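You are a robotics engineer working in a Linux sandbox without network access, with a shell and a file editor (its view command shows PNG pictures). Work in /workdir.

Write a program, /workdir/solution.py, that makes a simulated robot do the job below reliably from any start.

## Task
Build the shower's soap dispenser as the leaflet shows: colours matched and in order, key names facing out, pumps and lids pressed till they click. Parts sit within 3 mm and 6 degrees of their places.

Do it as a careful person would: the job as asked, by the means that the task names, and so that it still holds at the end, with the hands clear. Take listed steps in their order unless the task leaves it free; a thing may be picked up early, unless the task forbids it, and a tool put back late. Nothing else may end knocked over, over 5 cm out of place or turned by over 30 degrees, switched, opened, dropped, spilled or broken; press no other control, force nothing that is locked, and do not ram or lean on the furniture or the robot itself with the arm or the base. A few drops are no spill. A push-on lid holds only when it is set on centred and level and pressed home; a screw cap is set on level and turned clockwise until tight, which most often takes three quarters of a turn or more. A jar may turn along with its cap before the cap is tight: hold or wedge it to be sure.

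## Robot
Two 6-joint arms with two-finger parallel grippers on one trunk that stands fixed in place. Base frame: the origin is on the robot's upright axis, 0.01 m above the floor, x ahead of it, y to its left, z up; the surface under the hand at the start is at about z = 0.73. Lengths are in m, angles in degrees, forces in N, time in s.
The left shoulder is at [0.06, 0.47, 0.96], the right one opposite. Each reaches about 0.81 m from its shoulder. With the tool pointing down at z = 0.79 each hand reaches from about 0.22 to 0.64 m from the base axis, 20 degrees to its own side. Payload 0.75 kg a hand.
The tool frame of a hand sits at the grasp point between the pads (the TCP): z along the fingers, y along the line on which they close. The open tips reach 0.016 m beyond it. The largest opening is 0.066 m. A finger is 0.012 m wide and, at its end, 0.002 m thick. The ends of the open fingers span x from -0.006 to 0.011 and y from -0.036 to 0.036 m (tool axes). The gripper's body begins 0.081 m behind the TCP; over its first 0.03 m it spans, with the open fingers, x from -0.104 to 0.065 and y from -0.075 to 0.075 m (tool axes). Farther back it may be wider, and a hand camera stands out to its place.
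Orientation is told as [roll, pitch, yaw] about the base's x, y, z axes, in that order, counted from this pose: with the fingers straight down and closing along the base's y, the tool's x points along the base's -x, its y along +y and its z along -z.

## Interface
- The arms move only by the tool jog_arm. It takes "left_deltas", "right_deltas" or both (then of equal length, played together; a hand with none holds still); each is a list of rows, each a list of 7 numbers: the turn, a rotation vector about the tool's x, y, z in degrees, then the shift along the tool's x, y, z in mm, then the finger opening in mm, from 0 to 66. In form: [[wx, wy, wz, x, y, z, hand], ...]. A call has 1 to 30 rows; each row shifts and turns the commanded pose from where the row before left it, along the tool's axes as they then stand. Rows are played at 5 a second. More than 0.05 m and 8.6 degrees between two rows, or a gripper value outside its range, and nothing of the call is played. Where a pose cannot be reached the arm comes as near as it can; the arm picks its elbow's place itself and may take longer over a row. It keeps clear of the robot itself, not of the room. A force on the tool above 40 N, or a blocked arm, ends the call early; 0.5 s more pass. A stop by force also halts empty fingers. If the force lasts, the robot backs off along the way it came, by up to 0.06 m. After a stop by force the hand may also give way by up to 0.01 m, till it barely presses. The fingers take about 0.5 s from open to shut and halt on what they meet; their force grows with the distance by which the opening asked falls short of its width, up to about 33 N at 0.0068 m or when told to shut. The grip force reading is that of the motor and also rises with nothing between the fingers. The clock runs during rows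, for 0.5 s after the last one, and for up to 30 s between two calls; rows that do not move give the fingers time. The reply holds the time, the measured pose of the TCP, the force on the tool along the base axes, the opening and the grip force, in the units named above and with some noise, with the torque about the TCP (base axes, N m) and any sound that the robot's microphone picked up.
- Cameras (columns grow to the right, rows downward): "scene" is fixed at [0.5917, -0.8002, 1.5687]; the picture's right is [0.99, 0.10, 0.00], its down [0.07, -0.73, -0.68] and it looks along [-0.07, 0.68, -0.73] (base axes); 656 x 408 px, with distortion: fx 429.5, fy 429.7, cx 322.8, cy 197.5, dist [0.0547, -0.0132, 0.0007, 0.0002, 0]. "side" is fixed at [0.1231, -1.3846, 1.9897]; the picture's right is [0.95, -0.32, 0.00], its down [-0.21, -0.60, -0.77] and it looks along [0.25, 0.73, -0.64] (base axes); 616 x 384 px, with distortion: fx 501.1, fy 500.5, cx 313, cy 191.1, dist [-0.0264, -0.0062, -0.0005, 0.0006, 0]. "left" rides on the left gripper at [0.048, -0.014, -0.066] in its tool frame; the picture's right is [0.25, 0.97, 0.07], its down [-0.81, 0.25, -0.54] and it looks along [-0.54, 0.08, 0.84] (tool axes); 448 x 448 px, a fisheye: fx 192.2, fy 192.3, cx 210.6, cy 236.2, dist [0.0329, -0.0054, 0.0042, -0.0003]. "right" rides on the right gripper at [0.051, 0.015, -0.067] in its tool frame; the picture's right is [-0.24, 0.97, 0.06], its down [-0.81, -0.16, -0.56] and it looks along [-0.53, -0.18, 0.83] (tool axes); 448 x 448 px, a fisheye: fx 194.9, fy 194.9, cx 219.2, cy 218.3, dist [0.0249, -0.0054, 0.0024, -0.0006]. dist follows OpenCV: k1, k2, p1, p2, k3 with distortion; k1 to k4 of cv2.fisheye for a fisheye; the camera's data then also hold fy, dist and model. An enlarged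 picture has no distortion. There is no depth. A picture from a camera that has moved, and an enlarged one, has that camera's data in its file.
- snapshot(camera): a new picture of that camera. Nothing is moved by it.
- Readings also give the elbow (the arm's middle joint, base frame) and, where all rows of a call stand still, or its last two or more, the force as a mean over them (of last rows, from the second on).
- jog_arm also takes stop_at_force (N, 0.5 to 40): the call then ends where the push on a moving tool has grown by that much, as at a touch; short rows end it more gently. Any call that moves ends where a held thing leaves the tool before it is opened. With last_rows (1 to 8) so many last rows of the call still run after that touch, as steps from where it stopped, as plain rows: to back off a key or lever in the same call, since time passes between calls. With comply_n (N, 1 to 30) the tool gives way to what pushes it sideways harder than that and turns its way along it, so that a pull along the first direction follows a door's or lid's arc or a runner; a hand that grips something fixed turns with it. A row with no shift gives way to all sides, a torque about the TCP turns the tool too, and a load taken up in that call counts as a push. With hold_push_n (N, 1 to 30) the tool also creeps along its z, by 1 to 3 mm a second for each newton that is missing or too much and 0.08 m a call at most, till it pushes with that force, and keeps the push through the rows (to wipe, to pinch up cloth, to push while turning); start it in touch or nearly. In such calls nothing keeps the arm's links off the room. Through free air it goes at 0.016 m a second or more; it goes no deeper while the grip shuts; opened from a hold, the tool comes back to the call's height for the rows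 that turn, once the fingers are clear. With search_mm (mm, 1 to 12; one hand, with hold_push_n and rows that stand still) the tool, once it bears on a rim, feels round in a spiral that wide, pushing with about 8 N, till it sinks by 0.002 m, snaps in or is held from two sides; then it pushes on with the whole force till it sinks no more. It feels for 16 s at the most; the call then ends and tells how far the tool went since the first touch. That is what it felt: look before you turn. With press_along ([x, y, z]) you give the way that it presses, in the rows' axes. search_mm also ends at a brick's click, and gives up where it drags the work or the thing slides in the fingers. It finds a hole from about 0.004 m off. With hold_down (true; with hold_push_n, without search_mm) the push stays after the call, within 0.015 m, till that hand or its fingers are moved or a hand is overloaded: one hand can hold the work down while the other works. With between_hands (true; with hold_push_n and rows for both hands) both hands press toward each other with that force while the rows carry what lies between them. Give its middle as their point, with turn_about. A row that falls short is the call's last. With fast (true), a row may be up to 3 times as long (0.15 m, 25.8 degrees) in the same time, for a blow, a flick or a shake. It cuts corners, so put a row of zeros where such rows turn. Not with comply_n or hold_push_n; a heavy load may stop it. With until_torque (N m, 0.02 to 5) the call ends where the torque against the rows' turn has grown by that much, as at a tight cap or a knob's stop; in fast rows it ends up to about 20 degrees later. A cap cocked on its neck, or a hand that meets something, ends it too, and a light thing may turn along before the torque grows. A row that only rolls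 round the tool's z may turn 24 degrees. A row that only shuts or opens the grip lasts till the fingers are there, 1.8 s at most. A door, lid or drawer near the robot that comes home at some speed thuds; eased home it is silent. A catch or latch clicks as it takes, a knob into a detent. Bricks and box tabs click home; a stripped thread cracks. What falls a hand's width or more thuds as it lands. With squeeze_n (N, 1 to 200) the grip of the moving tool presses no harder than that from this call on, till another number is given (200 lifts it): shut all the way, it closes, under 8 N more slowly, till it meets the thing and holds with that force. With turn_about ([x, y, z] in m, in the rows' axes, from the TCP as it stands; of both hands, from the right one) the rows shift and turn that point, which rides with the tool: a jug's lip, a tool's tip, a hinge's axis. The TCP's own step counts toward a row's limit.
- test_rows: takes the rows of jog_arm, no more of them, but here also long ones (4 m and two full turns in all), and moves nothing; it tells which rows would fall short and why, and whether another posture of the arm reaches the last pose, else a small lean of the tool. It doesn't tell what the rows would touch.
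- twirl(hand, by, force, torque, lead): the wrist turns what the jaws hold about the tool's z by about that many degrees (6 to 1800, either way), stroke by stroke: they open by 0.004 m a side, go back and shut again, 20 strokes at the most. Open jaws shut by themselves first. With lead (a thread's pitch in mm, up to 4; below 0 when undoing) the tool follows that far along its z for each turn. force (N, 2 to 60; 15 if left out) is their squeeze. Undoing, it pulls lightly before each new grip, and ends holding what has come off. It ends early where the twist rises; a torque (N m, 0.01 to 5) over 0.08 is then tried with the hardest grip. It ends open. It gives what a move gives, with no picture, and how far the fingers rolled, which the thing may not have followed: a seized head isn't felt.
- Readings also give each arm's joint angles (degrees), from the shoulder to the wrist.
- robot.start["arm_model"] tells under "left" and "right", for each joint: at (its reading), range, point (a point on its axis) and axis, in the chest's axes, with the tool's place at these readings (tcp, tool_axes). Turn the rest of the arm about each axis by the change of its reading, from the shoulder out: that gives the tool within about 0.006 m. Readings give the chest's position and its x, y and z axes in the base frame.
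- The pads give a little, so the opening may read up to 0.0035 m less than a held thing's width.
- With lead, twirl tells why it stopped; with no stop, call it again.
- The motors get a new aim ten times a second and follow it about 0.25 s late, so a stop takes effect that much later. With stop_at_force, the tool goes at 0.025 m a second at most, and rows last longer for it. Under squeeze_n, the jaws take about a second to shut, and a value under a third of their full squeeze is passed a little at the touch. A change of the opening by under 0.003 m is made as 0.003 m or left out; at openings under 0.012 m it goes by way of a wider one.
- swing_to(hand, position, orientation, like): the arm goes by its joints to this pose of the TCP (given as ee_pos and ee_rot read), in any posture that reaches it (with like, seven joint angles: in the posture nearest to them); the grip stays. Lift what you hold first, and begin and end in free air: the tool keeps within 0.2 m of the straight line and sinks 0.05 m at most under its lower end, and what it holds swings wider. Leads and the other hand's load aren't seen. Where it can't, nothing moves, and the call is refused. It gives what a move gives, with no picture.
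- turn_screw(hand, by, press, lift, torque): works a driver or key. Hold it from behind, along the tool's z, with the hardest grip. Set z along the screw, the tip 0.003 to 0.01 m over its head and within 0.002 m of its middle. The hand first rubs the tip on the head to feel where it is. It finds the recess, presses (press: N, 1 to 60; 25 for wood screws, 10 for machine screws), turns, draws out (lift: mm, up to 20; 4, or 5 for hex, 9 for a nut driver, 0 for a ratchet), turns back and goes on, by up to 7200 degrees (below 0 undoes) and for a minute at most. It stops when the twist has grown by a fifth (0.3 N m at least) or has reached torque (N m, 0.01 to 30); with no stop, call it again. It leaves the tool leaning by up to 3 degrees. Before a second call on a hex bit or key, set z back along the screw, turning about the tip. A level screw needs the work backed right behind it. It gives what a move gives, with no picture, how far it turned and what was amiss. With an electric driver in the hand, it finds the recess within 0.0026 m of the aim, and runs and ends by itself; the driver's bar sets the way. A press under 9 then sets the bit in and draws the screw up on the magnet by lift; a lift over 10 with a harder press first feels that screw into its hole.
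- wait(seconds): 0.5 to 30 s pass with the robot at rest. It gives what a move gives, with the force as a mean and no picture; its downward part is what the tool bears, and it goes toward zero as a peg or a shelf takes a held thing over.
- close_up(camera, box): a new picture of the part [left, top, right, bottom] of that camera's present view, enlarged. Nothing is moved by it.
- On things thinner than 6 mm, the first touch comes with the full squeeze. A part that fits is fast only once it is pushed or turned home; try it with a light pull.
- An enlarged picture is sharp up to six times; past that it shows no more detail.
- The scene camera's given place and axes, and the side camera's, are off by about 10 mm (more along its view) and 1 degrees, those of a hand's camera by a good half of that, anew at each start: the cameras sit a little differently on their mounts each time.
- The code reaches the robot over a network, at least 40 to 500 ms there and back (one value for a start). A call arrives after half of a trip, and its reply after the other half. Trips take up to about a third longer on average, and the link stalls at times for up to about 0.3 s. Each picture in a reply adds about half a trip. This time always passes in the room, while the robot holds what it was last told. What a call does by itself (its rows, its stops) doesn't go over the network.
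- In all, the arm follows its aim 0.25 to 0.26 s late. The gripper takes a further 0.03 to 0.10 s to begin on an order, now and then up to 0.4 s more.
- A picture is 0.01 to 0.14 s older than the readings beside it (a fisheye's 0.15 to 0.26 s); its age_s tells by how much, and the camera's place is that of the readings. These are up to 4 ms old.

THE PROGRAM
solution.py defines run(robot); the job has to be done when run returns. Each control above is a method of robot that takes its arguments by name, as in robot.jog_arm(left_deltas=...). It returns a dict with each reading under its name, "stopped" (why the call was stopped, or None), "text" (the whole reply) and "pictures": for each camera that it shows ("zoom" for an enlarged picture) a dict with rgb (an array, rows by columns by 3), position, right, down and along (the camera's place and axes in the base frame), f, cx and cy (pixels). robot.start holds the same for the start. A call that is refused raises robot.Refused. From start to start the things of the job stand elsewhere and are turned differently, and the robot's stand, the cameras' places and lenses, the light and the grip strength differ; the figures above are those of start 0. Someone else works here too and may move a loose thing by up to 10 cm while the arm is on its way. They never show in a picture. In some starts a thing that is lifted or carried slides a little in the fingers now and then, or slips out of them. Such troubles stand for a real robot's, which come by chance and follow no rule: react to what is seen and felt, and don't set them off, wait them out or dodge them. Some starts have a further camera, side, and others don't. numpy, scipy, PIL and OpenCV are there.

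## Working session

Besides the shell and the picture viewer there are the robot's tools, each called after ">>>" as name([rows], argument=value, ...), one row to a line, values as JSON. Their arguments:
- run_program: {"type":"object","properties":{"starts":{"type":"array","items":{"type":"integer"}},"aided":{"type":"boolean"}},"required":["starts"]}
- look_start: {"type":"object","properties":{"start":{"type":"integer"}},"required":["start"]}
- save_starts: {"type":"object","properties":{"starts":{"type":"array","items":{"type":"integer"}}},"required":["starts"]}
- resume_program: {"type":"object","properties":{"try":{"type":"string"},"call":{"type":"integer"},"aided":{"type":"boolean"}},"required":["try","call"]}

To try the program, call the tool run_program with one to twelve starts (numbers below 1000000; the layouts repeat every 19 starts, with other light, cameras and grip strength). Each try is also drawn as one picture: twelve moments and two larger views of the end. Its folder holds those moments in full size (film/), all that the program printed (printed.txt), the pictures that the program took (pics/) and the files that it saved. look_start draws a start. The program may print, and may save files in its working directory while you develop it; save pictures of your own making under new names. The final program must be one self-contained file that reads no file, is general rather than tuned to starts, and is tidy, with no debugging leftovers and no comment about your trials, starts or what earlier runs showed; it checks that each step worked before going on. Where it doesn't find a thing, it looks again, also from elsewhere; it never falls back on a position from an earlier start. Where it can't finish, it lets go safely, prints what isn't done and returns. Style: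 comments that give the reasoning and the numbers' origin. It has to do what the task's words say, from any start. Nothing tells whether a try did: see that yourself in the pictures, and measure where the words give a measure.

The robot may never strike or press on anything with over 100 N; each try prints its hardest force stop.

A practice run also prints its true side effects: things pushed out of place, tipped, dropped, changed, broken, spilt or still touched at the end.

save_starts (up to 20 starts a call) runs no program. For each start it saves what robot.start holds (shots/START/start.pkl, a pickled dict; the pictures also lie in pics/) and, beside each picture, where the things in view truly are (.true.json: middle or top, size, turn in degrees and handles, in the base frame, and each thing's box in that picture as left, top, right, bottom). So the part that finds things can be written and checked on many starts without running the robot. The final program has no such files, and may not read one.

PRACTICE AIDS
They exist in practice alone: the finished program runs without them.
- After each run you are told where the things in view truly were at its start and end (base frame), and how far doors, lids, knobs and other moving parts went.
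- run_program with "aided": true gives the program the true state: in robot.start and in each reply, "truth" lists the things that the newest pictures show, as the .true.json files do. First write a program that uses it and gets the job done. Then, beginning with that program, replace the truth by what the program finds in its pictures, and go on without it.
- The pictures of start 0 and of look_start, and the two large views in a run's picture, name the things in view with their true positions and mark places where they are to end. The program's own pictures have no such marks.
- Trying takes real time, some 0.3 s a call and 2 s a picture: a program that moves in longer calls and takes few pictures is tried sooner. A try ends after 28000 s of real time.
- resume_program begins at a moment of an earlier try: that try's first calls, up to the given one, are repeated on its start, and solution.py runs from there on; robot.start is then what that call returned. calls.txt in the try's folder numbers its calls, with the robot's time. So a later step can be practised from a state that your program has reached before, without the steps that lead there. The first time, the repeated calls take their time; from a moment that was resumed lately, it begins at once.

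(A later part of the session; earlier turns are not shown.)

```bash
cd /workdir; cat src/l_job.py
```

```text
# ---------------------------------------------------------------- the job

def survey(room):
    """Find the base, calibrate on it, read the leaflet and find all parts."""
    room.park_both()
    room.base = find_base(room)
    sightings, views = calibrate(room)
    views += tour(room) + room.take_all()
    learn_casts(room, views)
    read_leaflet(room, views)
    TableMap(room, views).find_parts(thorough=False)
    search(room, views)
    adjust(room, sightings)
    # What is left to keep clear of: the walls that the table's left end and back stand against.
    room.fence = Thing(Shape().box((-800, -900, 0), (-680, 600, 900)).box((-900, 480, 0), (900, 600, 900)), room.base.pose)


def bring(room, part, seat, aside=False):
    """Move a part to its seat, or one move nearer; aside, to a free spot from which it is easily fetched.

    Returns whether there was a way to do so.
    """
    move = Planner(room, part).plan(seat, aside)
    if move and not part.holder:
        pick(room, part, move)
        if move.flaw:
            move = Planner(room, part).plan(seat, aside)
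    if move:
        (seat_part if move.goal is seat else set_down)(room, part, move.goal)
    elif part.holder:
        put_back(part.holder)
        lose(room, part, "could not be carried anywhere in that grip")
    return bool(move)


def put_aside(room, part):
    station = room.order.index(part.colour) - 1 if part.colour in SOAPS else 0
    bring(room, part, seat_of(room, part.kind, station), aside=True)


def put_back(arm):
    """Set the held part down on whatever is under it."""
    with contextlib.suppress(Trouble):
        lower(arm, arm.tool, -0.3, 4)
    let_go(arm, arm.width + PADS)


def free_hands(room):
    """After a setback: open the fingers, lift them clear and put down what they still hold."""
    for arm in room.arms.values():
        if arm.opening == 0:
            arm.read(room.robot.wait(seconds=1))
            if arm.held and arm.width < 4 * MM:
                lose(room, arm.held, "has slipped out of the fingers")
            if arm.held:
                arm.lift()
                put_aside(room, arm.held)
            else:
                let_go(arm, arm.width + PADS)


def search_deck(room, part, x):
    """Search the deck for a part, round that distance from its middle; returns how well it fits where it is found."""
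    spots = lattice(0.08, 0.025) + [x, -0.012, DECK * room.scale * MM]
    spots = shift(spots[(abs(spots[:, 0]) < 0.13) & (abs(spots[:, 1] + 0.012) < 0.04)])
    poses = room.base.pose @ spots[:, None] @ resting_poses(part.kind, part.shape, part.kind.tumbles, 15)
    poses = poses.reshape(-1, 4, 4)
    views = [room.take(side, carry(poses, 1.5 * part.shape.bounds).reshape(-1, 3)) for side in room.arms]
    match, pose = best_fit(room, part, views, poses, lattice(0.018, 2 * MM), 2 * MM)
    part.believe(pose)
    return match


def find_on_dispenser(room, lost):
    """Look for a part that was lost over the dispenser: in and on the nearest seat, and on the deck."""
    x, y, _ = carry(inverse(room.base.pose), lost.middle)
    if abs(x) < 0.14 and abs(y) < 0.06 and lost.kind in room.lacking(lost.colour):
        seats = [seat_of(room, lost.kind, station) for station in open_stations(room, lost.kind)]
        seat = aligned(lost, min(seats, key=lambda seat: norm((lost.pose - seat)[:2, 3])))
        part = Part(lost.kind, lost.colour, lost.shape, seat)
        room.park_both()
        for arm in room.arms.values():
            own_side = unit(arm.shoulder[:3, 3] - part.middle + 0.2 * EZ)
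            room.look_from_best(arm, part.hull(0.01)[::30], (0.2, 0.38), lambda rays: rays @ own_side)
        views, _ = look(room, room.arms.values(), part, rise(part.kind.clear * MM) @ seat)
        if search_seat(room, part, views) > 0.6 or search_deck(room, part, x) > 0.6:
            room.parts.append(part)


def recover(room, kind):
    """Free the hands, and find again what has been lost or is needed now."""
    free_hands(room)
    room.lost = [part for part in room.lost if part.kind in room.lacking(part.colour)]
    if room.lost or not any(part.kind is kind for part in room.loose):
        views = []
        for part in room.lost:
            views.append(overlook(room, np.r_[part.middle[:2], room.table + 0.05]))
            find_on_dispenser(room, part)
        room.park_both()
        search(room, views)
    if not any(part.kind is kind for part in room.loose):
        raise Trouble(f"no further {kind.name} is to be seen")


def fit_next(room, kind):
    """Bring one more part of this kind into its seat."""
    part, station = next_pair(room, kind, open_stations(room, kind))
    seat = seat_of(room, kind, station)
    for other in in_the_way(room, part, seat):
        put_aside(room, other)
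    for _ in range(6):
        if not bring(room, part, seat) or part.seated:
            break
    if not part.seated:
        raise Trouble(f"no way was found to bring the {part} to its seat")


def steps_left(room):
    return [kind for kind in KINDS if not room.order or open_stations(room, kind)]


def build(room):
    """Do the leaflet's steps in their order; give up after ten setbacks in one of them."""
    setbacks = dict.fromkeys(KINDS, 0)
    while steps_left(room):
        kind = steps_left(room)[0]
        keep(room, room.robot)  #DEV
        try:
            recover(room, kind)
            fit_next(room, kind)
        except Trouble as trouble:
            print("! Setback:", trouble, room.robot.n)  #DEV
            setbacks[kind] += 1
            if setbacks[kind] == 10:
                raise


def run(robot):
    room = Room(robot)
    try:
        survey(room)
        build(room)
        print("Done: the dispenser is built.")
    except (Trouble, robot.Refused) as trouble:
        print(f"Not done, since {trouble}. Steps left: {', '.join(kind.name for kind in steps_left(room))}.")
    for step in (free_hands, free_hands, Room.park_both):
        with contextlib.suppress(Trouble, robot.Refused):
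            step(room)
    keep(room, room.robot)  #DEV
```

```bash
cd /workdir; cat src/k_hand.py
```

```text
# ---------------------------------------------------------------- picking up and setting down

IN_HAND = (2.5, 5, 2.5), 2      # degrees and mm by which a part may sit otherwise between the fingers than planned


def relocate(room, part, views):
    """Fit a loose part anew near where it was; returns how well it fits."""
    turns = spin(EZ, np.arange(-2 * part.turnable, 2 * part.turnable + 1) * 6 * DEG)
    poses = shift(part.middle) @ turns @ shift(-part.middle) @ part.pose
    part.believe(sweep(views, part.shape, poses, lattice(12 * MM, MM), MM, room.but(part))[0][1],
                 (0.5, 0.5, 5 * part.turnable), (4, 4, 1.2))
    sightings = room.sightings(views, [part])
    fit(sightings, [part.place], (12, 6, 3, 0))
    show("loose", views, sightings)  #DEV
    return quality(sightings)


def lose(room, part, words):
    """Give up the belief about a part, so that it is searched for."""
    if part.holder:
        release(part.holder)
    room.parts.remove(part)
    room.lost.append(part)
    raise Trouble(f"the {part} {words}")


def contradict(room, views, part, points, least):
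    """Whether the views should show so many of a part's edge points, and yet agree with less than that share."""
    return sum(s.detail.sum() for s in room.sightings(views, [part])) > points and agreement(room, part, views) < least


def check_neighbours(room, arm, place):
    """See that the loose parts round a place have not been moved, since the hand has to pass between them."""
    near = [part for part in room.loose if not part.holder and norm(part.middle - place) < 0.2]
    view = near and room.take(arm.side)
    for part in near:
        if contradict(room, [view], part, 20, 0.35):
            views = close_ups(room, part, 0.015)
            if views and relocate(room, part, views) < 0.45:
                lose(room, part, "is not where it was")


def come_over(room, arm, tool, spare=0.0):
    """Bring the hand high over a pose; returns the posture in which it would hover close above it."""
    hover = arm.solve(lifted(tool, [HOVER])[0])
    room.park(room.other(arm))
    room.travel(arm, room.raised(arm, hover, spare))
    return hover


def come_down(room, arm, tool):
    """Bring the hand to hover over a pose, with a look at the table before it comes down among the parts."""
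    hover = come_over(room, arm, tool)
    if arm.tool[2, 3] > tool[2, 3] + HOVER + 8 * MM:
        check_neighbours(room, arm, tool[:3, 3])
        room.travel(arm, hover)


def close_in(arm, tool):
    """Lower the hand from hovering to a pose, in steps that grow more exact."""
    for pose, within in zip(lifted(tool, [HOVER, 15 * MM, 0]), (2 * MM, 1.5 * MM, MM)):
        arm.reach(pose, within, TIP)


def pick(room, part, move):
    arm = move.arm
    arm.opening = min(move.width + SPARE, WIDEST)
    come_down(room, arm, part.pose @ move.grasp)
    before = part.pose  #DEV
    match = relocate(room, part, [room.take(arm.side, part.hull(0.012))])
    print(part, "found", fmt(difference(before, part.pose)), round(match, 2))  #DEV
    if match < 0.55:
        lose(room, part, "is not where it was")
    tool = part.pose @ move.grasp
    close_in(arm, tool)
    miss = difference(arm.tool, tool)[3:]
    arm.grip(0)
    print("grip", (miss / MM).round(1), fmt(difference(arm.tool, tool)), round((arm.width - move.width) / MM, 1))  #DEV
    if abs(arm.width + PADS - move.width) > (0.6 * move.width if move.flaw else 3 * MM):
        let_go(arm, move.width)
        raise Trouble(f"the fingers shut to {arm.width / MM:.0f} mm, which does not fit the {part}")
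    # Shutting, the fingers centre the part between them.
    arm.held, part.holder, part.flaw, part.seated = part, arm, move.flaw, False
    part.believe(shift(miss * [1, 0, 1]) @ inverse(move.grasp), *IN_HAND, about=shift(TIP))
    arm.lift()
    if move.flaw:
        find_in_hand(room, part, [room.take(arm.side, part.hull(0.015))] + close_ups(room, part, 0.02, 1, arm.side))
    else:
        check_hold(room, part)


def best_fit(room, part, views, poses, offsets, step):
    """Try a part where it is thought to be and in these poses, shifted; returns the best match and its pose."""
    found, fitted = sweep(views, part.shape, poses, offsets, step, room.but(part)), []
    for pose in [part.pose] + [pose for _, pose in found[:6]]:
        copy = Thing(part.shape, pose, 6, 3)
        sightings = [Sighting(view, copy, room.but(part)) for view in views]
        fit(sightings, [copy.place], (12, 6, 3, 0))
        fitted.append((quality(sightings), copy.pose))
    print("best fit", part, np.round([entry[0] for entry in fitted], 2), fmt(difference(part.pose, max(fitted, key=lambda entry: entry[0])[1])))  #DEV
    show("best", views, [Sighting(view, Thing(part.shape, max(fitted, key=lambda entry: entry[0])[1]), room.but(part)) for view in views])  #DEV
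    return max(fitted, key=lambda entry: entry[0])


def find_in_hand(room, part, views):
    """Search for how a part sits between the fingers, where it may have slid, swung or been twisted straight."""
    tool = part.holder.tool
    turns = [turn(vector * DEG) for vector in room.random.normal(0, 12 if part.flaw else (4, 12, 4), (200, 3))]
    poses = tool @ np.array([frame(matrix, TIP / 2) for matrix in turns]) @ shift(-TIP / 2) @ inverse(tool) @ part.pose
    poses = rise(room.random.uniform(-1, 0.5, 200).clip(None, 0) * part.slide) @ poses
    match, pose = best_fit(room, part, views, poses, lattice(0.012, 1.5 * MM, tool[:3, 0], tool[:3, 2]), 1.5 * MM)
    if match > 0.45:
        part.believe(inverse(tool) @ pose, *IN_HAND, about=shift(TIP))
    return match


def check_hold(room, part):
    """See that a part sits between the fingers as it did, or else find how it sits now."""
    views = [room.take(part.holder.side, np.vstack([part.hull(0.012), part.hull(0.0) - part.slide * EZ]))]
    print("hold", part, round(agreement(room, part, views), 2))  #DEV
    if agreement(room, part, views) < 0.72:
        find_in_hand(room, part, views)


def release(arm):
    """Think of the held part as standing where it is now."""
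    part, pose = arm.held, arm.held.pose
    part.holder = arm.held = None
    part.believe(pose)


def let_go(arm, width):
    """Open the fingers from round a width and lift the hand clear."""
    arm.grip(arm.opening)       # a tense arm would flick the part as the fingers part
    if arm.held:
        release(arm)
    arm.grip(width + SPARE)
    arm.lift()


def carry_over(room, part, goal):
    """Bring the held part to above a pose; returns that pose, turned as the part will be set down."""
    arm = part.holder
    come_over(room, arm, Planner(room, part).stances(arm, goal)[1][-1], part.slide)
    check_hold(room, part)
    tool = Planner(room, part).stances(arm, goal)[1][-1]
    come_down(room, arm, tool)
    return tool @ arm.load[1]


def lower(arm, tool, end, newtons):
    """Lower the hand to a height over a pose, in steps so short that it pushes with about that force at most.

    Returns the height at which it came to rest.
    """
    give = (jacobian(arm.joints)[5] ** 2 / STIFFNESS).sum()     # m per N
    step = max(newtons * give, 2.5 * MM)                        # shorter steps get lost in the joints' friction
    while True:
        before = (arm.tool - tool)[2, 3]
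        arm.line(rise(max(before - step, end)) @ tool, 2 * MM, free=False)
        now = (arm.tool - tool)[2, 3]
        print("  lower", fmt(difference(tool @ (arm.load or [0, np.eye(4)])[1], arm.tool @ (arm.load or [0, np.eye(4)])[1])), arm.force)  #DEV
        if now < end + MM or before - now < 0.3 * step:
            return now


def set_down(room, part, goal):
    arm, goal = part.holder, carry_over(room, part, goal)
    tool = goal @ inverse(arm.load[1])
    arm.reach(rise(5 * MM) @ tool, 2 * MM)
    lower(arm, tool, -6 * MM, 4)
    let_go(arm, arm.width + PADS)
    if relocate(room, part, [room.take(arm.side, part.hull(0.012))]) < 0.55:
        lose(room, part, "did not stay where it was set down")


# ---------------------------------------------------------------- seating a part

def covered(room, part, seat):
    """The seated parts that this one will cover: a tank its valve, a lid its strainer."""
    return [other for other in room.parts
            if other.seated and other.kind.on == part.kind.on != "base" and norm((other.pose - seat)[:2, 3]) < 0.01]


def watch(room, part, seat):
    """Bring the free hand's camera to where it sees the part enter its seat, from another side than the other's."""
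    arm = part.holder
    with supposing(part, rise(part.kind.entry * MM) @ seat):
        points = np.vstack([part.hull(0.0)[::30]] + [other.hull(0.004)[::11] for other in covered(room, part, seat)])
    joints = arm.solve(rise(part.kind.entry * MM) @ seat @ inverse(arm.load[1]))
    own = unit((arm.tool_at(joints) @ arm.mount.pose)[:3, 3] - seat[:3, 3])

    def merit(rays):
        """Low views show heights best; a key shows its name, and the bar its length, to the front."""
        return norm(np.cross(rays, own)) * (norm(rays[:, :2]) if part.kind.round else 0.3 - rays @ room.base.pose[:3, 1])

    room.look_from_best(room.other(arm), points, (0.2, 0.38), merit, arm.balls(joints, arm.width))


def catch_drift(room, arm, view, things):
    """At full stretch an arm may be farther off than a fit catches; search across its view for where things show."""
    offsets = lattice(0.02, MM, *view.pose[:3, :2].T)
    scores = sum((sighting.sweep(offsets, MM) for sighting in room.sightings([view], things)), np.zeros(len(offsets)))
    if scores.max() > 1.2 * scores[norm(offsets) < 2.5 * MM].max() + 5:
        print("caught drift", arm.side, (offsets[scores.argmax()] / MM).round(1), scores.max(), scores[norm(offsets) < 2.5 * MM].max())  #DEV
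        arm.drift.prior = arm.drift.pose = arm.drift.pose @ shift(-offsets[scores.argmax()] @ arm.tool[:3, :3])


def look(room, arms, part, seat):
    """Fit a part near its seat, and the arms' drift, to new pictures that show it with the dispenser."""
    points = np.vstack([part.hull(0.012), Thing(part.shape, seat).hull(0.025)])
    built, views = [room.base] + [other for other in room.parts if other.seated and other is not part], []
    for arm in arms:
        arm.forget_drift(arm.drift.pose)
        views.append(room.take(arm.side, points))
        catch_drift(room, arm, views[-1], built)
    sightings, around = room.sightings(views, [part]), room.sightings(views, built)
    fit(sightings + around, unknowns(sightings + around), (10, 5, 2.5, 0))
    print("look", fmt(difference(aligned(part, seat), part.pose)), "moved", fmt(part.place.offset), [round(float(quality([s])), 2) for s in sightings], round(quality(around), 2))  #DEV
    show("look", views, sightings + around)  #DEV
    return views, quality(sightings)


def aligned(part, seat):
    """The seat, turned about its upright to the nearest pose that is as good for this part."""
    now, step = inverse(seat) @ part.pose, part.kind.repeats * DEG
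    yaw = np.arctan2(now[1, 0] - now[0, 1], now[0, 0] + now[1, 1])
    return seat @ spin(EZ, yaw if part.kind.round else round(yaw / step) * step)


def mouth(room, part, seat):
    """The seat, shifted to the mouth of the tank that takes the part, since a tank has some play."""
    for tank in room.parts:
        if tank.seated and tank.kind.name == part.kind.on == "tank" and norm((tank.pose - seat)[:2, 3]) < 0.01:
            top = carry(tank.pose, tank.shape.bounds[1] * EZ)
            seat = shift((top - seat[:3, 3]) * [1, 1, 0]) @ seat
    return aligned(part, seat)


def insert(room, part, seat):
    """Steer the held part into its seat by sight; where it lands on the rim, lift it and try again."""
    arm, kind = part.holder, part.kind

    def steer(over, beneath=()):
        views, match = look(room, room.arms.values(), part, seat)
        if match < 0.7 and find_in_hand(room, part, views) < 0.5:
            raise Trouble(f"the {part} does not show clearly between the fingers")
        for other in beneath:
            print("covered", other, round(sum(s.detail.sum() for s in room.sightings(views, [other]))), round(agreement(room, other, views), 2))  #DEV
            if contradict(room, views, other, 40, 0.43):
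                lose(room, other, "no longer sits in its seat")
        arm.reach(rise(over * MM) @ mouth(room, part, seat) @ inverse(arm.load[1]), 1.5 * MM, arm.load[1][:3, 3])

    steer(kind.clear + 4, covered(room, part, seat))
    for attempt in range(15):
        if attempt % 3 == 0:
            steer(kind.clear + 4 if attempt == 0 else kind.entry + 3)
        tool = mouth(room, part, seat) @ inverse(arm.load[1])
        # Sight is true to about a millimetre, so later attempts scatter by that much.
        aimed = shift(room.random.normal(0, min(attempt / 6, 1) * MM, 3) * [1, 1, 0]) @ tool
        arm.reach(rise((kind.entry + 1.5) * MM) @ aimed, 0.5 * MM, arm.load[1][:3, 3])
        print("  over", fmt(difference(tool @ arm.load[1], part.pose)))  #DEV
        if lower(arm, aimed, (kind.entry - 6) * MM, 4 + attempt / 3) < (kind.entry - 4) * MM:
            if lower(arm, tool, -2 * MM, 9) < 3.5 * MM:
                return
        arm.line(rise((kind.entry + 3) * MM) @ tool, 3 * MM, free=False)
    raise Trouble(f"the {part} does not go into its seat")


def press(arm, tool, point):
    """From a pose, push a point of the tool straight down, ever harder; returns whether something clicked."""
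    with contextlib.suppress(Trouble):      # a stop by force ends the push, too
        touch = lower(arm, tool, -0.01, 4)
        # Push fits take up to about 25 N. The joints are springs, so an aim beyond the touch sets the force.
        for newtons in range(10, 36, 3):
            moved = carry(arm.tool, point) - carry(tool, point)
            if "snap" in arm.heard or arm.force[2] > 32 or moved[2] < touch - 5 * MM:
                break
            # Where the point creeps to one side, the aim goes to the other.
            aim = arm.aim_for(arm.solve(shift(moved * [-1, -1, 1]) @ tool))
            aim -= newtons * jacobian(arm.joints, point)[5] / STIFFNESS
            arm.command([(arm.aim + aim) / 2, aim, aim, aim])
            print("  press", newtons, arm.force, ((carry(arm.tool, point) - carry(tool, point)) / MM).round(1), arm.heard, "held" if arm.held else "tips")  #DEV
        arm.command(np.linspace(arm.aim, arm.aim_for(arm.joints), 5)[1:])
    return "snap" in arm.heard


def press_with_tips(room, part):
    """Press a part that stands in its seat with the fingertips; returns whether it clicked."""
    planner, choices = Planner(room, part, holds=[part.kind.press]), []
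    for arm in room.arms.values():
        costs, tools = planner.stances(arm, part.pose)
        # Upright fingers push straightest; chance gives a second go another posture.
        costs += 10 * (1 + tools[:, 2, 2]) + room.random.uniform(0, 1, len(costs))
        choices.append((costs.min(), arm, tools[costs.argmin()]))
    cost, arm, tool = min(choices, key=lambda choice: choice[0])
    if cost > HOPELESS:
        raise Trouble(f"no hand can reach the {part} to press it")
    # Leaning fingertips touch with their lower corners, which belong over the part's middle or it tips.
    corner = TIP - np.clip(10 * tool[2, 0], -1, 1) * 4 * MM * EX
    tool = tool @ shift(TIP - corner)
    arm.opening, arm.heard = planner.widths[0] + SPARE, ""
    come_down(room, arm, tool)
    look(room, [arm], part, part.pose)
    close_in(arm, tool)
    arm.grip(planner.widths[0] - 4 * MM)
    clicked = press(arm, tool, corner)
    let_go(arm, planner.widths[0])
    return clicked


def search_seat(room, part, views):
    """Search for a part round the seat that it is thought to be in; returns how well it fits where it is found."""
    turns = [frame(turn(vector * DEG), part.middle) for vector in room.random.normal(0, 12, (150, 3))]
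    poses = rise(room.random.uniform(0, part.kind.clear + 8, 150) * MM) @ turns @ shift(-part.middle) @ part.pose
    match, pose = best_fit(room, part, views, poses, lattice(0.015, 2.5 * MM), 2.5 * MM)
    part.believe(pose)
    return match


def check_seat(room, part, seat, highest):
    """See that a part sits in its seat, at most so high above it, and a key with its name to the front."""
    part.believe(mouth(room, part, seat), (1.5, 1.5, 1.5 * part.turnable), 1.5)
    views, match = look(room, room.arms.values(), part, seat)
    part.believe(part.pose)
    if match < 0.7 and search_seat(room, part, views) < 0.55:
        lose(room, part, "does not show in its seat")
    if part.kind.name == "key" and name_side(room, part, views) < -0.25:
        part.believe(part.pose @ spin(EZ, np.pi))
    error = difference(aligned(part, seat), part.pose)
    print("sits", part, fmt(error))  #DEV
    if norm(error[:3]) > 5 * DEG or norm(error[3:5]) > 2.7 * MM or error[5] > highest:
        raise Trouble(f"the {part} sits {norm(error[3:]) / MM:.1f} mm and {norm(error[:3]) / DEG:.0f} degrees off")


def seat_part(room, part, seat):
    """Put the held part into its seat, press it home if it has to click, and check it."""
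    arm = part.holder
    watch(room, part, carry_over(room, part, seat))
    arm.heard = ""
    insert(room, part, seat)
    home = not part.kind.press or press(arm, mouth(room, part, seat) @ inverse(arm.load[1]), arm.load[1][:3, 3])
    let_go(arm, arm.width + PADS)
    # Before its click a part stands over a millimetre higher.
    check_seat(room, part, seat, (2 if home else 3.5) * MM)
    # The grip slides at about 20 N, which a tight fit outlasts.
    if not (home or press_with_tips(room, part)):
        check_seat(room, part, seat, 0.4 * MM)
    if part.kind.press:
        part.believe(mouth(room, part, seat))
    if part.kind.name == "tank":    # it may yet lean within its play
        part.believe(part.pose, (0.5, 0.5, 0), (0.5, 0.5, 0))
    part.seated = True
```

```bash
cd /workdir; cat src/f_arm.py src/g_room.py; cat dev/t63.py; cat dev/replay.py
```

```text
# ---------------------------------------------------------------- moving an arm

FINGERS_DOWN = np.diag([-1.0, 1, -1])
STIFFNESS = np.array([43, 215, 205, 78, 90, 10])        # N m per radian that a joint is held off its aim
HOVER = 45 * MM                                         # the hand comes down and leaves straight over this height


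def play(joints):
    """How far each joint's aim lies from the joint against sag, and how much farther against friction.

    Both were measured by moving the joints to and fro; they grow with the weight (N m) that they bear.
    """
    elbow = 3.75 * np.sin(joints[1] + joints[2])
    shoulder = elbow + 5.9 * np.sin(joints[1])
    sag = np.array([0, -0.2 - 0.145 * shoulder, -0.2 * elbow, 0, 0.13, 0])
    friction = np.array([0.27, 0.25 + 0.07 * shoulder, 0.5, 0.17, 0.16, 0.2])
    return sag * DEG, friction * DEG


def lifted(tools, heights):
    """The tool raised by these heights; where the fingers lean, they first slide off the part along its faces."""
    closing = tools[..., :3, 1]
    aside = -closing * [1, 1, 0] * closing[..., 2:]
    return np.array([shift(height * EZ + min(height, 15 * MM) * aside) @ tools for height in heights])


class Arm:
    """One arm with its camera. Joints and poses are the true ones: the readings with their errors taken out."""

    def __init__(self, robot, side):
        self.robot, self.side, self.heard = robot, side, ""
        self.mirror = np.array([-1, 1, 1, -1, 1, -1] if side == "left" else [1] * 6)
        self.shoulder = shift(np.add(robot.start["arm_model"][side]["point"][1], robot.start["chest position"]).round(3))
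        self.read(robot.start)
        # The readings' errors stay the same through a start: the arm's stand, the joints' zeros and the
        # camera's mount. What these leave unexplained at one place is the drift.
        self.stand = Unknown(self.shoulder, 1, 4)
        self.zeros = [Unknown(np.eye(4), axis * 3, 0) for axis in AXES]
        told = inverse(self.shoulder @ link_poses(self.reading)[-1]) @ View(robot.start["pictures"][side]).pose
        self.mount = Unknown(told, 0.5, 4)
        self.forget_drift()
        self.aim = self.reading         # the joints that were last commanded
        self.leaning = np.zeros(6)      # the way that each joint last moved
        self.trim = np.zeros(6)         # what play() was last seen to miss
        self.opening, self.held = WIDEST, None

    def forget_drift(self, likely=np.eye(4)):
        self.drift = Unknown(likely, 0.15, 0.7)

    def read(self, reply):
        """Take in a reply. Joints read to 0.1 degrees only, so the finer tool position refines them."""
        def value(name):
            return np.array(reply[f"{self.side}_{name}"], float)
        joints = np.delete(value("joint angles"), 2) * self.mirror * DEG + CRANK
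        tool = self.shoulder @ link_poses(joints)[-1]
        axes = Rotation.from_euler("xyz", value("ee_rot") * DEG).as_matrix() @ FINGERS_DOWN
        error = np.r_[turn_vector(axes @ tool[:3, :3].T), value("ee_pos") - tool[:3, 3], np.zeros(6)]
        noise = np.array([0.04 * DEG] * 3 + [0.1 * MM] * 3 + [0.04 * DEG] * 6)
        slopes = np.vstack([jacobian(joints), np.eye(6)])
        self.reading = joints + np.linalg.lstsq(slopes / noise[:, None], error / noise, rcond=None)[0]
        self.width, self.force, self.text = float(value("grip_width")), value("wrist_force"), reply["text"]
        self.heard += "".join(line for line in self.text.splitlines() if line.startswith("heard"))
        [print("TEXT", line) for line in self.text.splitlines() if line and not line.startswith(("left", "right", "chest", "clock", "stops so far"))]  #DEV

    @property
    def offsets(self):
        return np.array([zero.offset[:3] @ axis for zero, axis in zip(self.zeros, AXES)])

    @property
    def joints(self):
        return self.reading + self.offsets

    @property
    def chain(self):
        links = zip(map(spin, AXES, self.reading), self.zeros, rise(LINKS))
        return [self.stand, *itertools.chain(*links), self.drift]

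    @property
    def tool(self):
        return self.tool_at(self.joints)

    def tool_at(self, joints):
        return self.stand.pose @ link_poses(joints)[-1] @ self.drift.pose

    def solve(self, tools):
        return joints_for(inverse(self.stand.pose) @ tools @ inverse(self.drift.pose))

    def margin(self, joints):
        """Degrees left to the joints' ends, where a straight elbow or wrist (they steer badly) counts as an end."""
        low, high = np.array([[-110, -60, 12, -170, 10, -170], [110, 81.2, 150, 170, 123, 170]])
        readings = (joints - self.offsets) / DEG
        return np.minimum(readings - low, high - readings).min(-1)

    def balls(self, joints, opening, load=None, camera=True):
        """The arm as balls in the room; load is a shape with its pose in the tool frame."""
        finger = FINGER + [0, opening / 2, 0, 0]
        hand = [finger, finger * [1, -1, 1, 1], HAND]
        if camera:      # a 16 mm cube behind the lens, on a stalk from the rail
            body = np.r_[carry(self.mount.pose, -9 * MM * EZ), 16 * MM]
            hand.append(np.linspace(body, [30 * MM, body[1], -90 * MM, 10 * MM], 3))
        if load:
            hand.append(carry_balls(load[1], fill(*load[0].bounds)))
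        poses = self.stand.pose @ link_poses(joints)
        parts = zip(poses[[5, 2, 1]], (np.vstack(hand), LIMB, LIMB))
        return np.concatenate([carry_balls(pose, balls) for pose, balls in parts], axis=-2)

    @property
    def load(self):
        return self.held and (self.held.shape, product(self.held.chain[-2:]))

    def command(self, aims, **options):
        """Play one row for each of these aims."""
        while True:
            poses = link_poses(np.array([self.aim, *aims]))[-1]
            steps = difference(poses[:-1], poses[1:]) / np.repeat([DEG, MM], 3)
            long = np.flatnonzero((norm(steps[:, :3]) > 8.4) | (norm(steps[:, 3:]) > 49))     # the limits of a row
            if not len(long):
                break
            aims = np.insert(aims, long, (np.array([self.aim, *aims])[long] + np.array(aims)[long]) / 2, axis=0)
        rows = np.c_[steps, np.full(len(steps), self.opening / MM)].round(4).tolist()
        for first in range(0, len(rows), 30):
            reply = self.robot.jog_arm(**{f"{self.side}_deltas": rows[first:first + 30]}, **options)
            self.read(reply)
            self.aim = aims[:first + 30][-1]
            if reply["stopped"] or "out of reach" in self.text:
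                self.aim = self.reading + play(self.reading)[0]
                self.fix_aim()
                raise Trouble(f"the {self.side} arm was stopped: {reply['stopped'] or 'out of reach'}")

    def fix_aim(self):
        """Rows count from the commanded pose, which no reading tells; a swing on the spot sets it."""
        aim = self.reading + play(self.reading)[0]
        tool = self.shoulder @ link_poses(aim)[-1]
        angles = Rotation.from_matrix(tool[:3, :3] @ FINGERS_DOWN).as_euler("xyz") / DEG
        like = np.insert((aim - CRANK) * self.mirror / DEG, 2, 0)
        with contextlib.suppress(self.robot.Refused):
            self.read(self.robot.swing_to(hand=self.side, position=tool[:3, 3].tolist(), orientation=angles.tolist(),
                                          like=like.tolist()))
            self.aim, self.leaning, self.trim = aim, np.zeros(6), np.zeros(6)

    def aim_for(self, joints):
        sag, friction = play(joints)
        return np.minimum(joints - self.offsets + sag + self.leaning * friction + self.trim, UPPER_ENDS)

    def follow(self, path, free=True):
        """Move through these joints, a row each, with each joint led by its friction.

        In free air, what the arm then misses its goal by is made up for in the next move.
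        """
        aims, last = [], self.joints
        for joints in path:
            moving = abs(joints - last) > 0.02 * DEG
            self.leaning = np.where(moving, np.sign(joints - last), self.leaning)
            if not aims:
                aims.append(self.aim_for(last))
            aims.append(self.aim_for(joints))
            last = np.where(moving, joints, last)
        self.command(aims + aims[-1:])      # the still row lets the fisheye's late picture catch up
        if free:
            self.trim = (self.trim + 0.4 * (path[-1] - self.joints)).clip(-1.5 * DEG, 1.5 * DEG)

    def line(self, tool, step=8 * MM, free=True):
        """Move the tool straight to a pose nearby, by step a row."""
        start = self.tool
        way = difference(start, tool)
        count = int(max(norm(way[3:]) / step, norm(way[:3]) / (3 * DEG))) + 1
        shares = np.arange(1, count + 1) / count
        path = self.solve(np.array([start @ frame(turn(way[:3] * share), way[3:] * share) for share in shares]))
        if self.margin(path).min() < -5 or abs(np.diff([self.joints, *path], axis=0)).max() > 20 * DEG:
            raise Trouble(f"the {self.side} arm cannot go straight on from here")
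        self.follow(path, free)

    def reach(self, tool, within, point=np.zeros(3)):
        """Move straight to a pose and correct till a point of the tool is that near it, or twice that in height.

        The robot follows a commanded turn only to about 0.3 degrees, so that much of it is left alone.
        """
        if norm(difference(self.tool, tool) / np.repeat([3 * DEG, 6 * MM], 3)) > 1:
            self.line(tool)
        for _ in range(6):
            now = self.tool
            miss, twist = carry(tool, point) - carry(now, point), turn_vector(tool @ inverse(now))
            if norm(miss * [1, 1, 0.5]) < within and norm(twist) < 0.8 * DEG:
                return
            twist *= max(0.0, 1 - 0.3 * DEG / (norm(twist) + 1e-9))
            self.follow([self.solve(frame(turn(twist), carry(tool, point)) @ shift(-carry(now, point)) @ now)])

    def lift(self):
        """Raise the hand clear of where it has gripped or set down, as far as the arm reaches."""
        path = self.solve(lifted(self.tool, np.linspace(0, HOVER, 7)))
        self.follow(path[:1 + np.cumprod(self.margin(path[1:]) > -5).sum()])

    def grip(self, opening):
        """Move the fingers, with the joints' aims slack so that the jolt does not set them sliding."""
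        self.leaning, self.trim = np.zeros(6), np.zeros(6)
        self.opening = float(np.clip(opening, 0, WIDEST))
        self.command([self.aim_for(self.joints)] * 5)


# ---------------------------------------------------------------- what is where

TALLEST = 0.11      # a tank standing on the table, with 2 cm to spare


class Room:
    """The robot's knowledge of its surroundings, with the means to look at them and to move among them."""

    def __init__(self, robot):
        self.robot, self.random = robot, np.random.default_rng(0)
        self.arms = {side: Arm(robot, side) for side in ("left", "right")}
        self.fixed = {name: Unknown(View(picture).pose, 1, 12)
                      for name, picture in robot.start["pictures"].items() if name not in self.arms}
        self.base, self.leaflet, self.order, self.parts, self.lost = None, None, None, [], []
        self.table, self.scale, self.shapes, self.casts = 0.74, 1.0, {}, {}
        self.platform = Thing(Shape().box((-300, -650, 790), (185, 650, 836)), np.eye(4))
        # Till the table is surveyed, the arms keep above the dispenser's posts and short of the leaflet.
        self.fence = Thing(Shape().box((200, -900, 700), (900, 900, 960)).box((740, -900, 700), (900, 900, 1050)),
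                           np.eye(4))

    @property
    def things(self):
        return [thing for thing in (self.base, self.leaflet, self.platform, *self.parts) if thing]

    @property
    def loose(self):
        return [part for part in self.parts if not part.seated]

    def but(self, thing):
        return [other for other in self.things if other is not thing]

    def lacking(self, colour):
        """The kinds of this colour that have not been found, once for each piece."""
        kinds = [kind for kind in KINDS if colour in kind.colours]
        kinds = [kind for kind in kinds for _ in range(1 if kind.name == "bar" else 3 // len(kind.colours))]
        for part in self.parts:
            if part.colour == colour:
                kinds.remove(part.kind)
        return kinds

    def other(self, arm):
        return next(other for other in self.arms.values() if other is not arm)

    # -------- looking

    def lens(self, camera, picture=None):
        """The camera's view as it stands now; without a new picture it only serves to tell what would show."""
        balls = np.vstack([arm.balls(arm.joints, arm.width, camera=side != camera) for side, arm in self.arms.items()])
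        if camera in self.arms:
            chain = self.arms[camera].chain + [self.arms[camera].mount]
        else:
            chain = [self.fixed[camera], Unknown(np.eye(4), 0.03, 0.1)]
        return View(picture or self.robot.start["pictures"][camera], camera, chain, balls + [0, 0, 0, 1.5 * MM])

    def take(self, camera, points=None):
        """A new picture, enlarged round those of the points that lie in it."""
        box = points is not None and self.lens(camera).box_round(points)
        if box:
            return self.lens(camera, self.robot.close_up(camera=camera, box=box)["pictures"]["zoom"])
        return self.lens(camera, self.robot.snapshot(camera=camera)["pictures"][camera])

    def take_all(self):
        return [self.take(camera) for camera in [*self.arms, *self.fixed]]

    def sightings(self, views, things):
        sightings = [Sighting(view, thing, self.things) for view in views for thing in things]
        return [sighting for sighting in sightings if len(sighting.points) > 5]

    # -------- moving

    def clearance(self, balls, ignore=(), most=0.04, table=True):
        """The gap between each set of balls and the table or the nearest thing, up to `most`."""
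        centres, radii = balls[..., :3].reshape(-1, 3), balls[..., 3].ravel()
        gaps = np.minimum(centres[:, 2] - table * self.table - radii, most)
        for thing in self.things + [self.fence]:
            if not thing.holder and thing not in ignore:
                corners = thing.corners(most)
                near = np.flatnonzero(centres[:, 2] - radii < corners[:, 2].max())
                for axis in (1, 0):
                    outside = abs(centres[near, axis] - corners[:, axis].mean()) - np.ptp(corners[:, axis]) / 2
                    near = near[outside < radii[near]]
                distances = thing.shape.distance(carry(inverse(thing.pose), centres[near]))
                gaps[near] = np.minimum(gaps[near], distances - radii[near])
        return gaps.reshape(balls.shape[:-1]).min(-1, initial=most)

    def gaps(self, arm, joints):
        """The clearance of an arm as it is now, with what it holds, in each of these postures."""
        balls = arm.balls(joints, max(arm.width, arm.opening), arm.load)
        other = self.other(arm)
        mine, theirs = balls[:, ::3], other.balls(other.joints, WIDEST)[::3]
        apart = KDTree(theirs[:, :3]).query(mine[..., :3], distance_upper_bound=0.15)[0].min(1)
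        from_own_stand = norm((arm.tool_at(joints) - arm.shoulder)[:, :2, 3])
        return np.min([self.clearance(balls), apart - 0.1, from_own_stand - 0.15], axis=0)

    def leg(self, arm, start, end, needed):
        """Rows from one posture straight to another, shorter where the room is tight; None if it is blocked."""
        sweeps = norm(np.diff(arm.balls(np.linspace(start, end, 5), arm.width, arm.load)[..., :3], axis=0))
        length = sweeps.max(1).sum()
        for spacing in (40 * MM, 8 * MM):
            postures = np.linspace(start, end, int(length / spacing) + 3)
            gaps = self.gaps(arm, postures)
            if (gaps < needed(postures)).any():
                return None
        # The joints lag unequally, which bends the way by up to half a row's length.
        change = abs(end - start)
        rows = np.maximum(length / gaps.clip(6 * MM, 35 * MM), change.sum() / (7 * DEG)) / (len(postures) - 1)
        rows = np.r_[0, np.cumsum(np.maximum(rows[1:], rows[:-1]))]
        shares = np.interp(np.linspace(0, rows[-1], int(rows[-1]) + 2)[1:], rows, np.linspace(0, 1, len(rows)))
        return start + shares[:, None] * (end - start)

    def route(self, arm, ends, room):
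        """Rows between two postures that keep `room` from all things, but for the way out of and into tight ends."""
        end_gaps, end_places = self.gaps(arm, ends), arm.tool_at(ends)[:, :3, 3]
        # The hand does not dip on its way, and a load stays over the table, where it can be found if it slips out.
        least = np.minimum(end_places.min(0) - 0.02, [0.3 if arm.held else -1, -1, self.table + TALLEST])

        def needed(postures):
            places = arm.tool_at(postures)[:, :3, 3]
            gaps = np.minimum(room, (end_gaps - 1.5 * MM + cdist(places, end_places) * room / 0.15).min(1))
            return np.where((places > least).all(1), gaps, np.inf)

        rows = self.leg(arm, *ends, needed)
        if rows is not None:
            return list(rows)
        # Stopovers: postures between the ends, drawn up and back and jumbled, and straight above the ends.
        between = ends[0] + self.random.uniform(-0.3, 1.3, (160, 1)).clip(0, 1) * (ends[1] - ends[0])
        jumble = self.random.normal([0, -22, 5, 0, 0, 0], [12, 15, 20, 20, 20, 20], (160, 6)) * DEG
        above = arm.solve(rise([[0.02], [0.04], [0.08], [0.12], [0.18]]) @ arm.tool_at(ends)).reshape(-1, 6)
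        stops = np.vstack([above, between + jumble * self.random.uniform(0.1, 1.5, (160, 1))])
        stops = np.vstack([ends, stops[(arm.margin(stops) > 0) & (self.gaps(arm, stops) > needed(stops))]])
        levers = stops * [0.5, 0.5, 0.4, 0.15, 0.2, 0.1]       # about how far each joint swings the hand
        lengths, legs = cdist(levers, levers) + 0.02, {}
        while len(legs) < 400:
            before = dijkstra(lengths, indices=1, return_predecessors=True)[1]
            if before[0] < 0:
                break
            here, rows = 0, []
            while here != 1:
                pair = here, before[here]
                if pair not in legs:
                    legs[pair] = self.leg(arm, *stops[list(pair)], needed)
                if legs[pair] is None:
                    lengths[pair] = lengths[pair[::-1]] = np.inf
                    break
                here = pair[1]
                rows.extend(legs[pair])
            else:
                return rows
        return None

    def raised(self, arm, joints, least=0.0):
        """The posture straight above this one in which the hand, with its load, passes over any loose part."""
        balls = arm.balls(joints, WIDEST, arm.load)
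        height = max(least, self.table + TALLEST - (balls[:, 2] - balls[:, 3]).min())
        postures = np.vstack([arm.solve(rise(np.linspace(height, 0, 7)[:-1]) @ arm.tool_at(joints)), joints])
        margins, gaps = arm.margin(postures), self.gaps(arm, postures)
        return postures[((margins >= min(margins[-1], 0)) & (gaps >= min(gaps[-1], 0.02))).argmax()]

    def travel(self, arm, goal):
        """Go round all known things to a posture: up, across and down, since loose parts may have been moved."""
        stops, rows = np.array([arm.joints, self.raised(arm, arm.joints), self.raised(arm, goal), goal]), []
        for ends in (stops[:2], stops[1:3], stops[2:]):
            way = next(filter(None, (self.route(arm, ends, room * MM) for room in (25, 15, 8))), None)
            if not way:
                raise Trouble(f"there is no free way for the {arm.side} arm")
            rows += way
        arm.forget_drift()
        arm.fix_aim()
        arm.follow(rows)

    def park(self, arm):
        """Draw the arm back out of the other's way, to where it hides least of the table from the fixed cameras."""
        inward = -np.sign(arm.shoulder[1, 3])
        goals = np.array([[25 * inward, -30, 100, 0, 60, 0], [45 * inward, -30, 100, 0, 60, 0],
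                          [25 * inward, -45, 130, 0, 50, 0]]) * DEG
        spots = lattice(0.2, 0.04) * [1, 2, 0] + [0.5, 0.15, 0.8]
        hidden = [sum(behind_balls(camera.prior[:3, 3], spots, balls).mean() for camera in self.fixed.values())
                  for balls in arm.balls(goals, WIDEST)]
        if abs(arm.joints - goals).max(1).min() > 8 * DEG:
            self.travel(arm, goals[np.argmin(np.add(hidden, [0, 0.05, 0.1]))])

    def park_both(self):
        for arm in self.arms.values():
            self.park(arm)

    def viewpoints(self, arm, target, nearest, farthest):
        """Free postures in which the arm's camera sees the target past the fingers."""
        count = 4000
        slant = spin(EZ, self.random.uniform(0, 2 * np.pi, count)) @ spin(EY, self.random.uniform(115, 180, count) * DEG)
        roll = spin(EZ, self.random.uniform(0, 2 * np.pi, count))
        back = rise(-self.random.uniform(nearest, farthest, count))
        # The fingers hide the picture's lower half, so the target goes 25 degrees above its centre.
        postures = arm.solve(shift(target) @ slant @ roll @ back @ spin(EX, -25 * DEG) @ inverse(arm.mount.pose))
        postures = postures[(arm.margin(postures) > 8) & (abs(postures[:, [3, 5]]).max(1) < 110 * DEG)][:300]
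        return postures[self.gaps(arm, postures) > 0.03] if len(postures) else postures

    def look_from_best(self, arm, points, distances, merit, balls=np.zeros((0, 4))):
        """Bring a hand's camera to where it sees most of the points; merit rates the directions to it from them."""
        postures = self.viewpoints(arm, points.mean(0), *distances)
        if len(postures):
            cameras = arm.tool_at(postures) @ arm.mount.pose
            things, picture = [thing for thing in self.things if not thing.holder], self.robot.start["pictures"][arm.side]
            shares = np.array([View(picture, arm.side, [pose], balls).shows(points, things).mean() for pose in cameras])
            rays = cameras[:, :3, 3] - points.mean(0)
            merits = shares * merit(unit(rays)) / np.sqrt(norm(rays)) - 0.1 * norm(postures[:, [3, 5]])
            self.travel(arm, postures[merits.argmax()])
from replay import *
for d,n0,kind in (('041_start133',568,1),('041_start137',1159,6),('041_start137',1193,6)):
    r=load_run(globals(),d)
    for _ in range(n0): next(r.it)
    room=restore(f'/workdir/runs/{d}/state_{n0}.z',r)
    _co=carry_over; _pb=put_back
    def carry_over(room,part,goal):
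        pl=Planner(room,part); arm=part.holder
        tools=goal@pl.turns@pl.grasps[-1]
        P(r.n,pl.rate(arm,tools,np.full(len(tools),pl.widths[-1])).round(1)); P(arm.margin(arm.solve(tools)).round()); P(pl.grasps[-1].round(4))
        c,t=pl.stances(arm,goal); P(c[-1],(arm.solve(t[-1])/DEG).round())
        return _co(room,part,goal)
    def put_back(arm):
        part=arm.held; pl=Planner(room,part); poses,_=pl.stopovers(20)
        P('put back',pl.grasps[-1].round(4)); P([(round(pl.stances(arm,p,True)[0][-1],1),round(pl.stances(arm,p)[0][-1],1)) for p in poses]); raise End('x')
    try: recover(room,KINDS[kind]); fit_next(room,KINDS[kind])
    except (End,Trouble) as e: P(e)
"""replay a recorded run offline: from replay import *; robot=Replay(dir)"""
import os
os.environ.update(OMP_NUM_THREADS="1",OPENBLAS_NUM_THREADS="1")
import pickle,cv2,numpy as np,glob,os,sys
from util import sheet,save
def records(d):
    f=open(d+'/log.pkl','rb')
    while True:
        try: yield pickle.load(f)
        except (EOFError,pickle.UnpicklingError): return
def thaw(r):
    if isinstance(r,dict): r=dict(r,pictures={c:dict(p,rgb=cv2.imdecode(p['rgb'],1)) for c,p in r['pictures'].items()})
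    return r
class End(BaseException): pass
class Replay:
    class Refused(Exception): pass
    def __init__(s,d,stop=None):
        s.it=records(d); s.start=thaw(next(s.it)[2]); s.n=0; s.stop=stop; s.truth=s.start.get('truth'); s.clock=0
    def __getattr__(s,name):
        if name.startswith('__'): raise AttributeError(name)
        def call(**kw):
            if s.n==s.stop: raise End('stop')
            try: n,k,r=next(s.it)
            except StopIteration: raise End('end of log')
            s.n+=1
            if n!=name or k.get('camera')!=kw.get('camera'): raise End(f'diverged at {s.n}: {name} {kw.get("camera")} vs {n} {k.get("camera")}')
            if isinstance(r,str): raise s.Refused(r)
            s.truth=r.get('truth') or s.truth; s.clock=r.get('clock',s.clock)
            return thaw(r)
        return call
def source(): return ''.join(open(f).read() for f in sorted(glob.glob('/workdir/src/*.py')))
def load_src(g,text=None):
    p='/tmp/src_%d.py'%os.getpid(); text=text or source(); open(p,'w').write(text); exec(compile(text,p,'exec'),g)
def draw(view,ss,up=1):
    im=cv2.resize(view.rgb,None,fx=up,fy=up,interpolation=cv2.INTER_CUBIC)
    for s in ss:
        if s.view is not view: continue
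        s.search(4); e,w=s.misfit(0)
        for p,k in zip(s.pixels,w): cv2.circle(im,tuple(int(v) for v in np.round(((p+.5)*up-.5)*16)),14,(0,255,0) if k>.2 else (255,0,0),-1,cv2.LINE_AA,4)
    return im
np.set_printoptions(suppress=True,linewidth=200,legacy='1.25')
def load_all(g):
    """src with keep/restore from the wrapper"""
    w=open('/workdir/dev/wrap.py').read(); load_src(g,source()+w[:w.index('_run = run')])
class Pool:
    """answers pictures from a log by the nearest box (arms stand still)"""
    class Refused(Exception): pass
    def __init__(s,d,first,last=10**6):
        s.pics=[(i,k,r) for i,(n,k,r) in enumerate(records(d)) if first<=i<=last and n in('close_up','snapshot')]; s.n=0
    def close_up(s,camera,box):
        c=[(abs(np.subtract(k['box'],box)).sum(),i,r) for i,k,r in s.pics if k['camera']==camera and 'box' in k]
        if c and min(c)[0]<.8*(box[2]-box[0]): return thaw(min(c)[2])
        r=[r for i,k,r in s.pics if k['camera']==camera and 'box' not in k][-1]
        return dict(pictures=dict(zoom=thaw(r)['pictures'][camera]))
    def get(s,room,n):
        i,k,r=next(p for p in s.pics if p[0]==n); return room.lens(k['camera'],list(thaw(r)['pictures'].values())[0])
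def load_run(g,d):
    """the run's own code, muted, and its replay"""
    src=open(f'/workdir/runs/{d}/solution.py').read(); load_src(g,src[:src.index('_run = run')])
    g['_rec']=r=Replay('/workdir/runs/'+d); os.chdir('/tmp'); g['show']=g['keep']=g['print']=lambda *a,**k:0
    return r
import builtins; P=builtins.print
```

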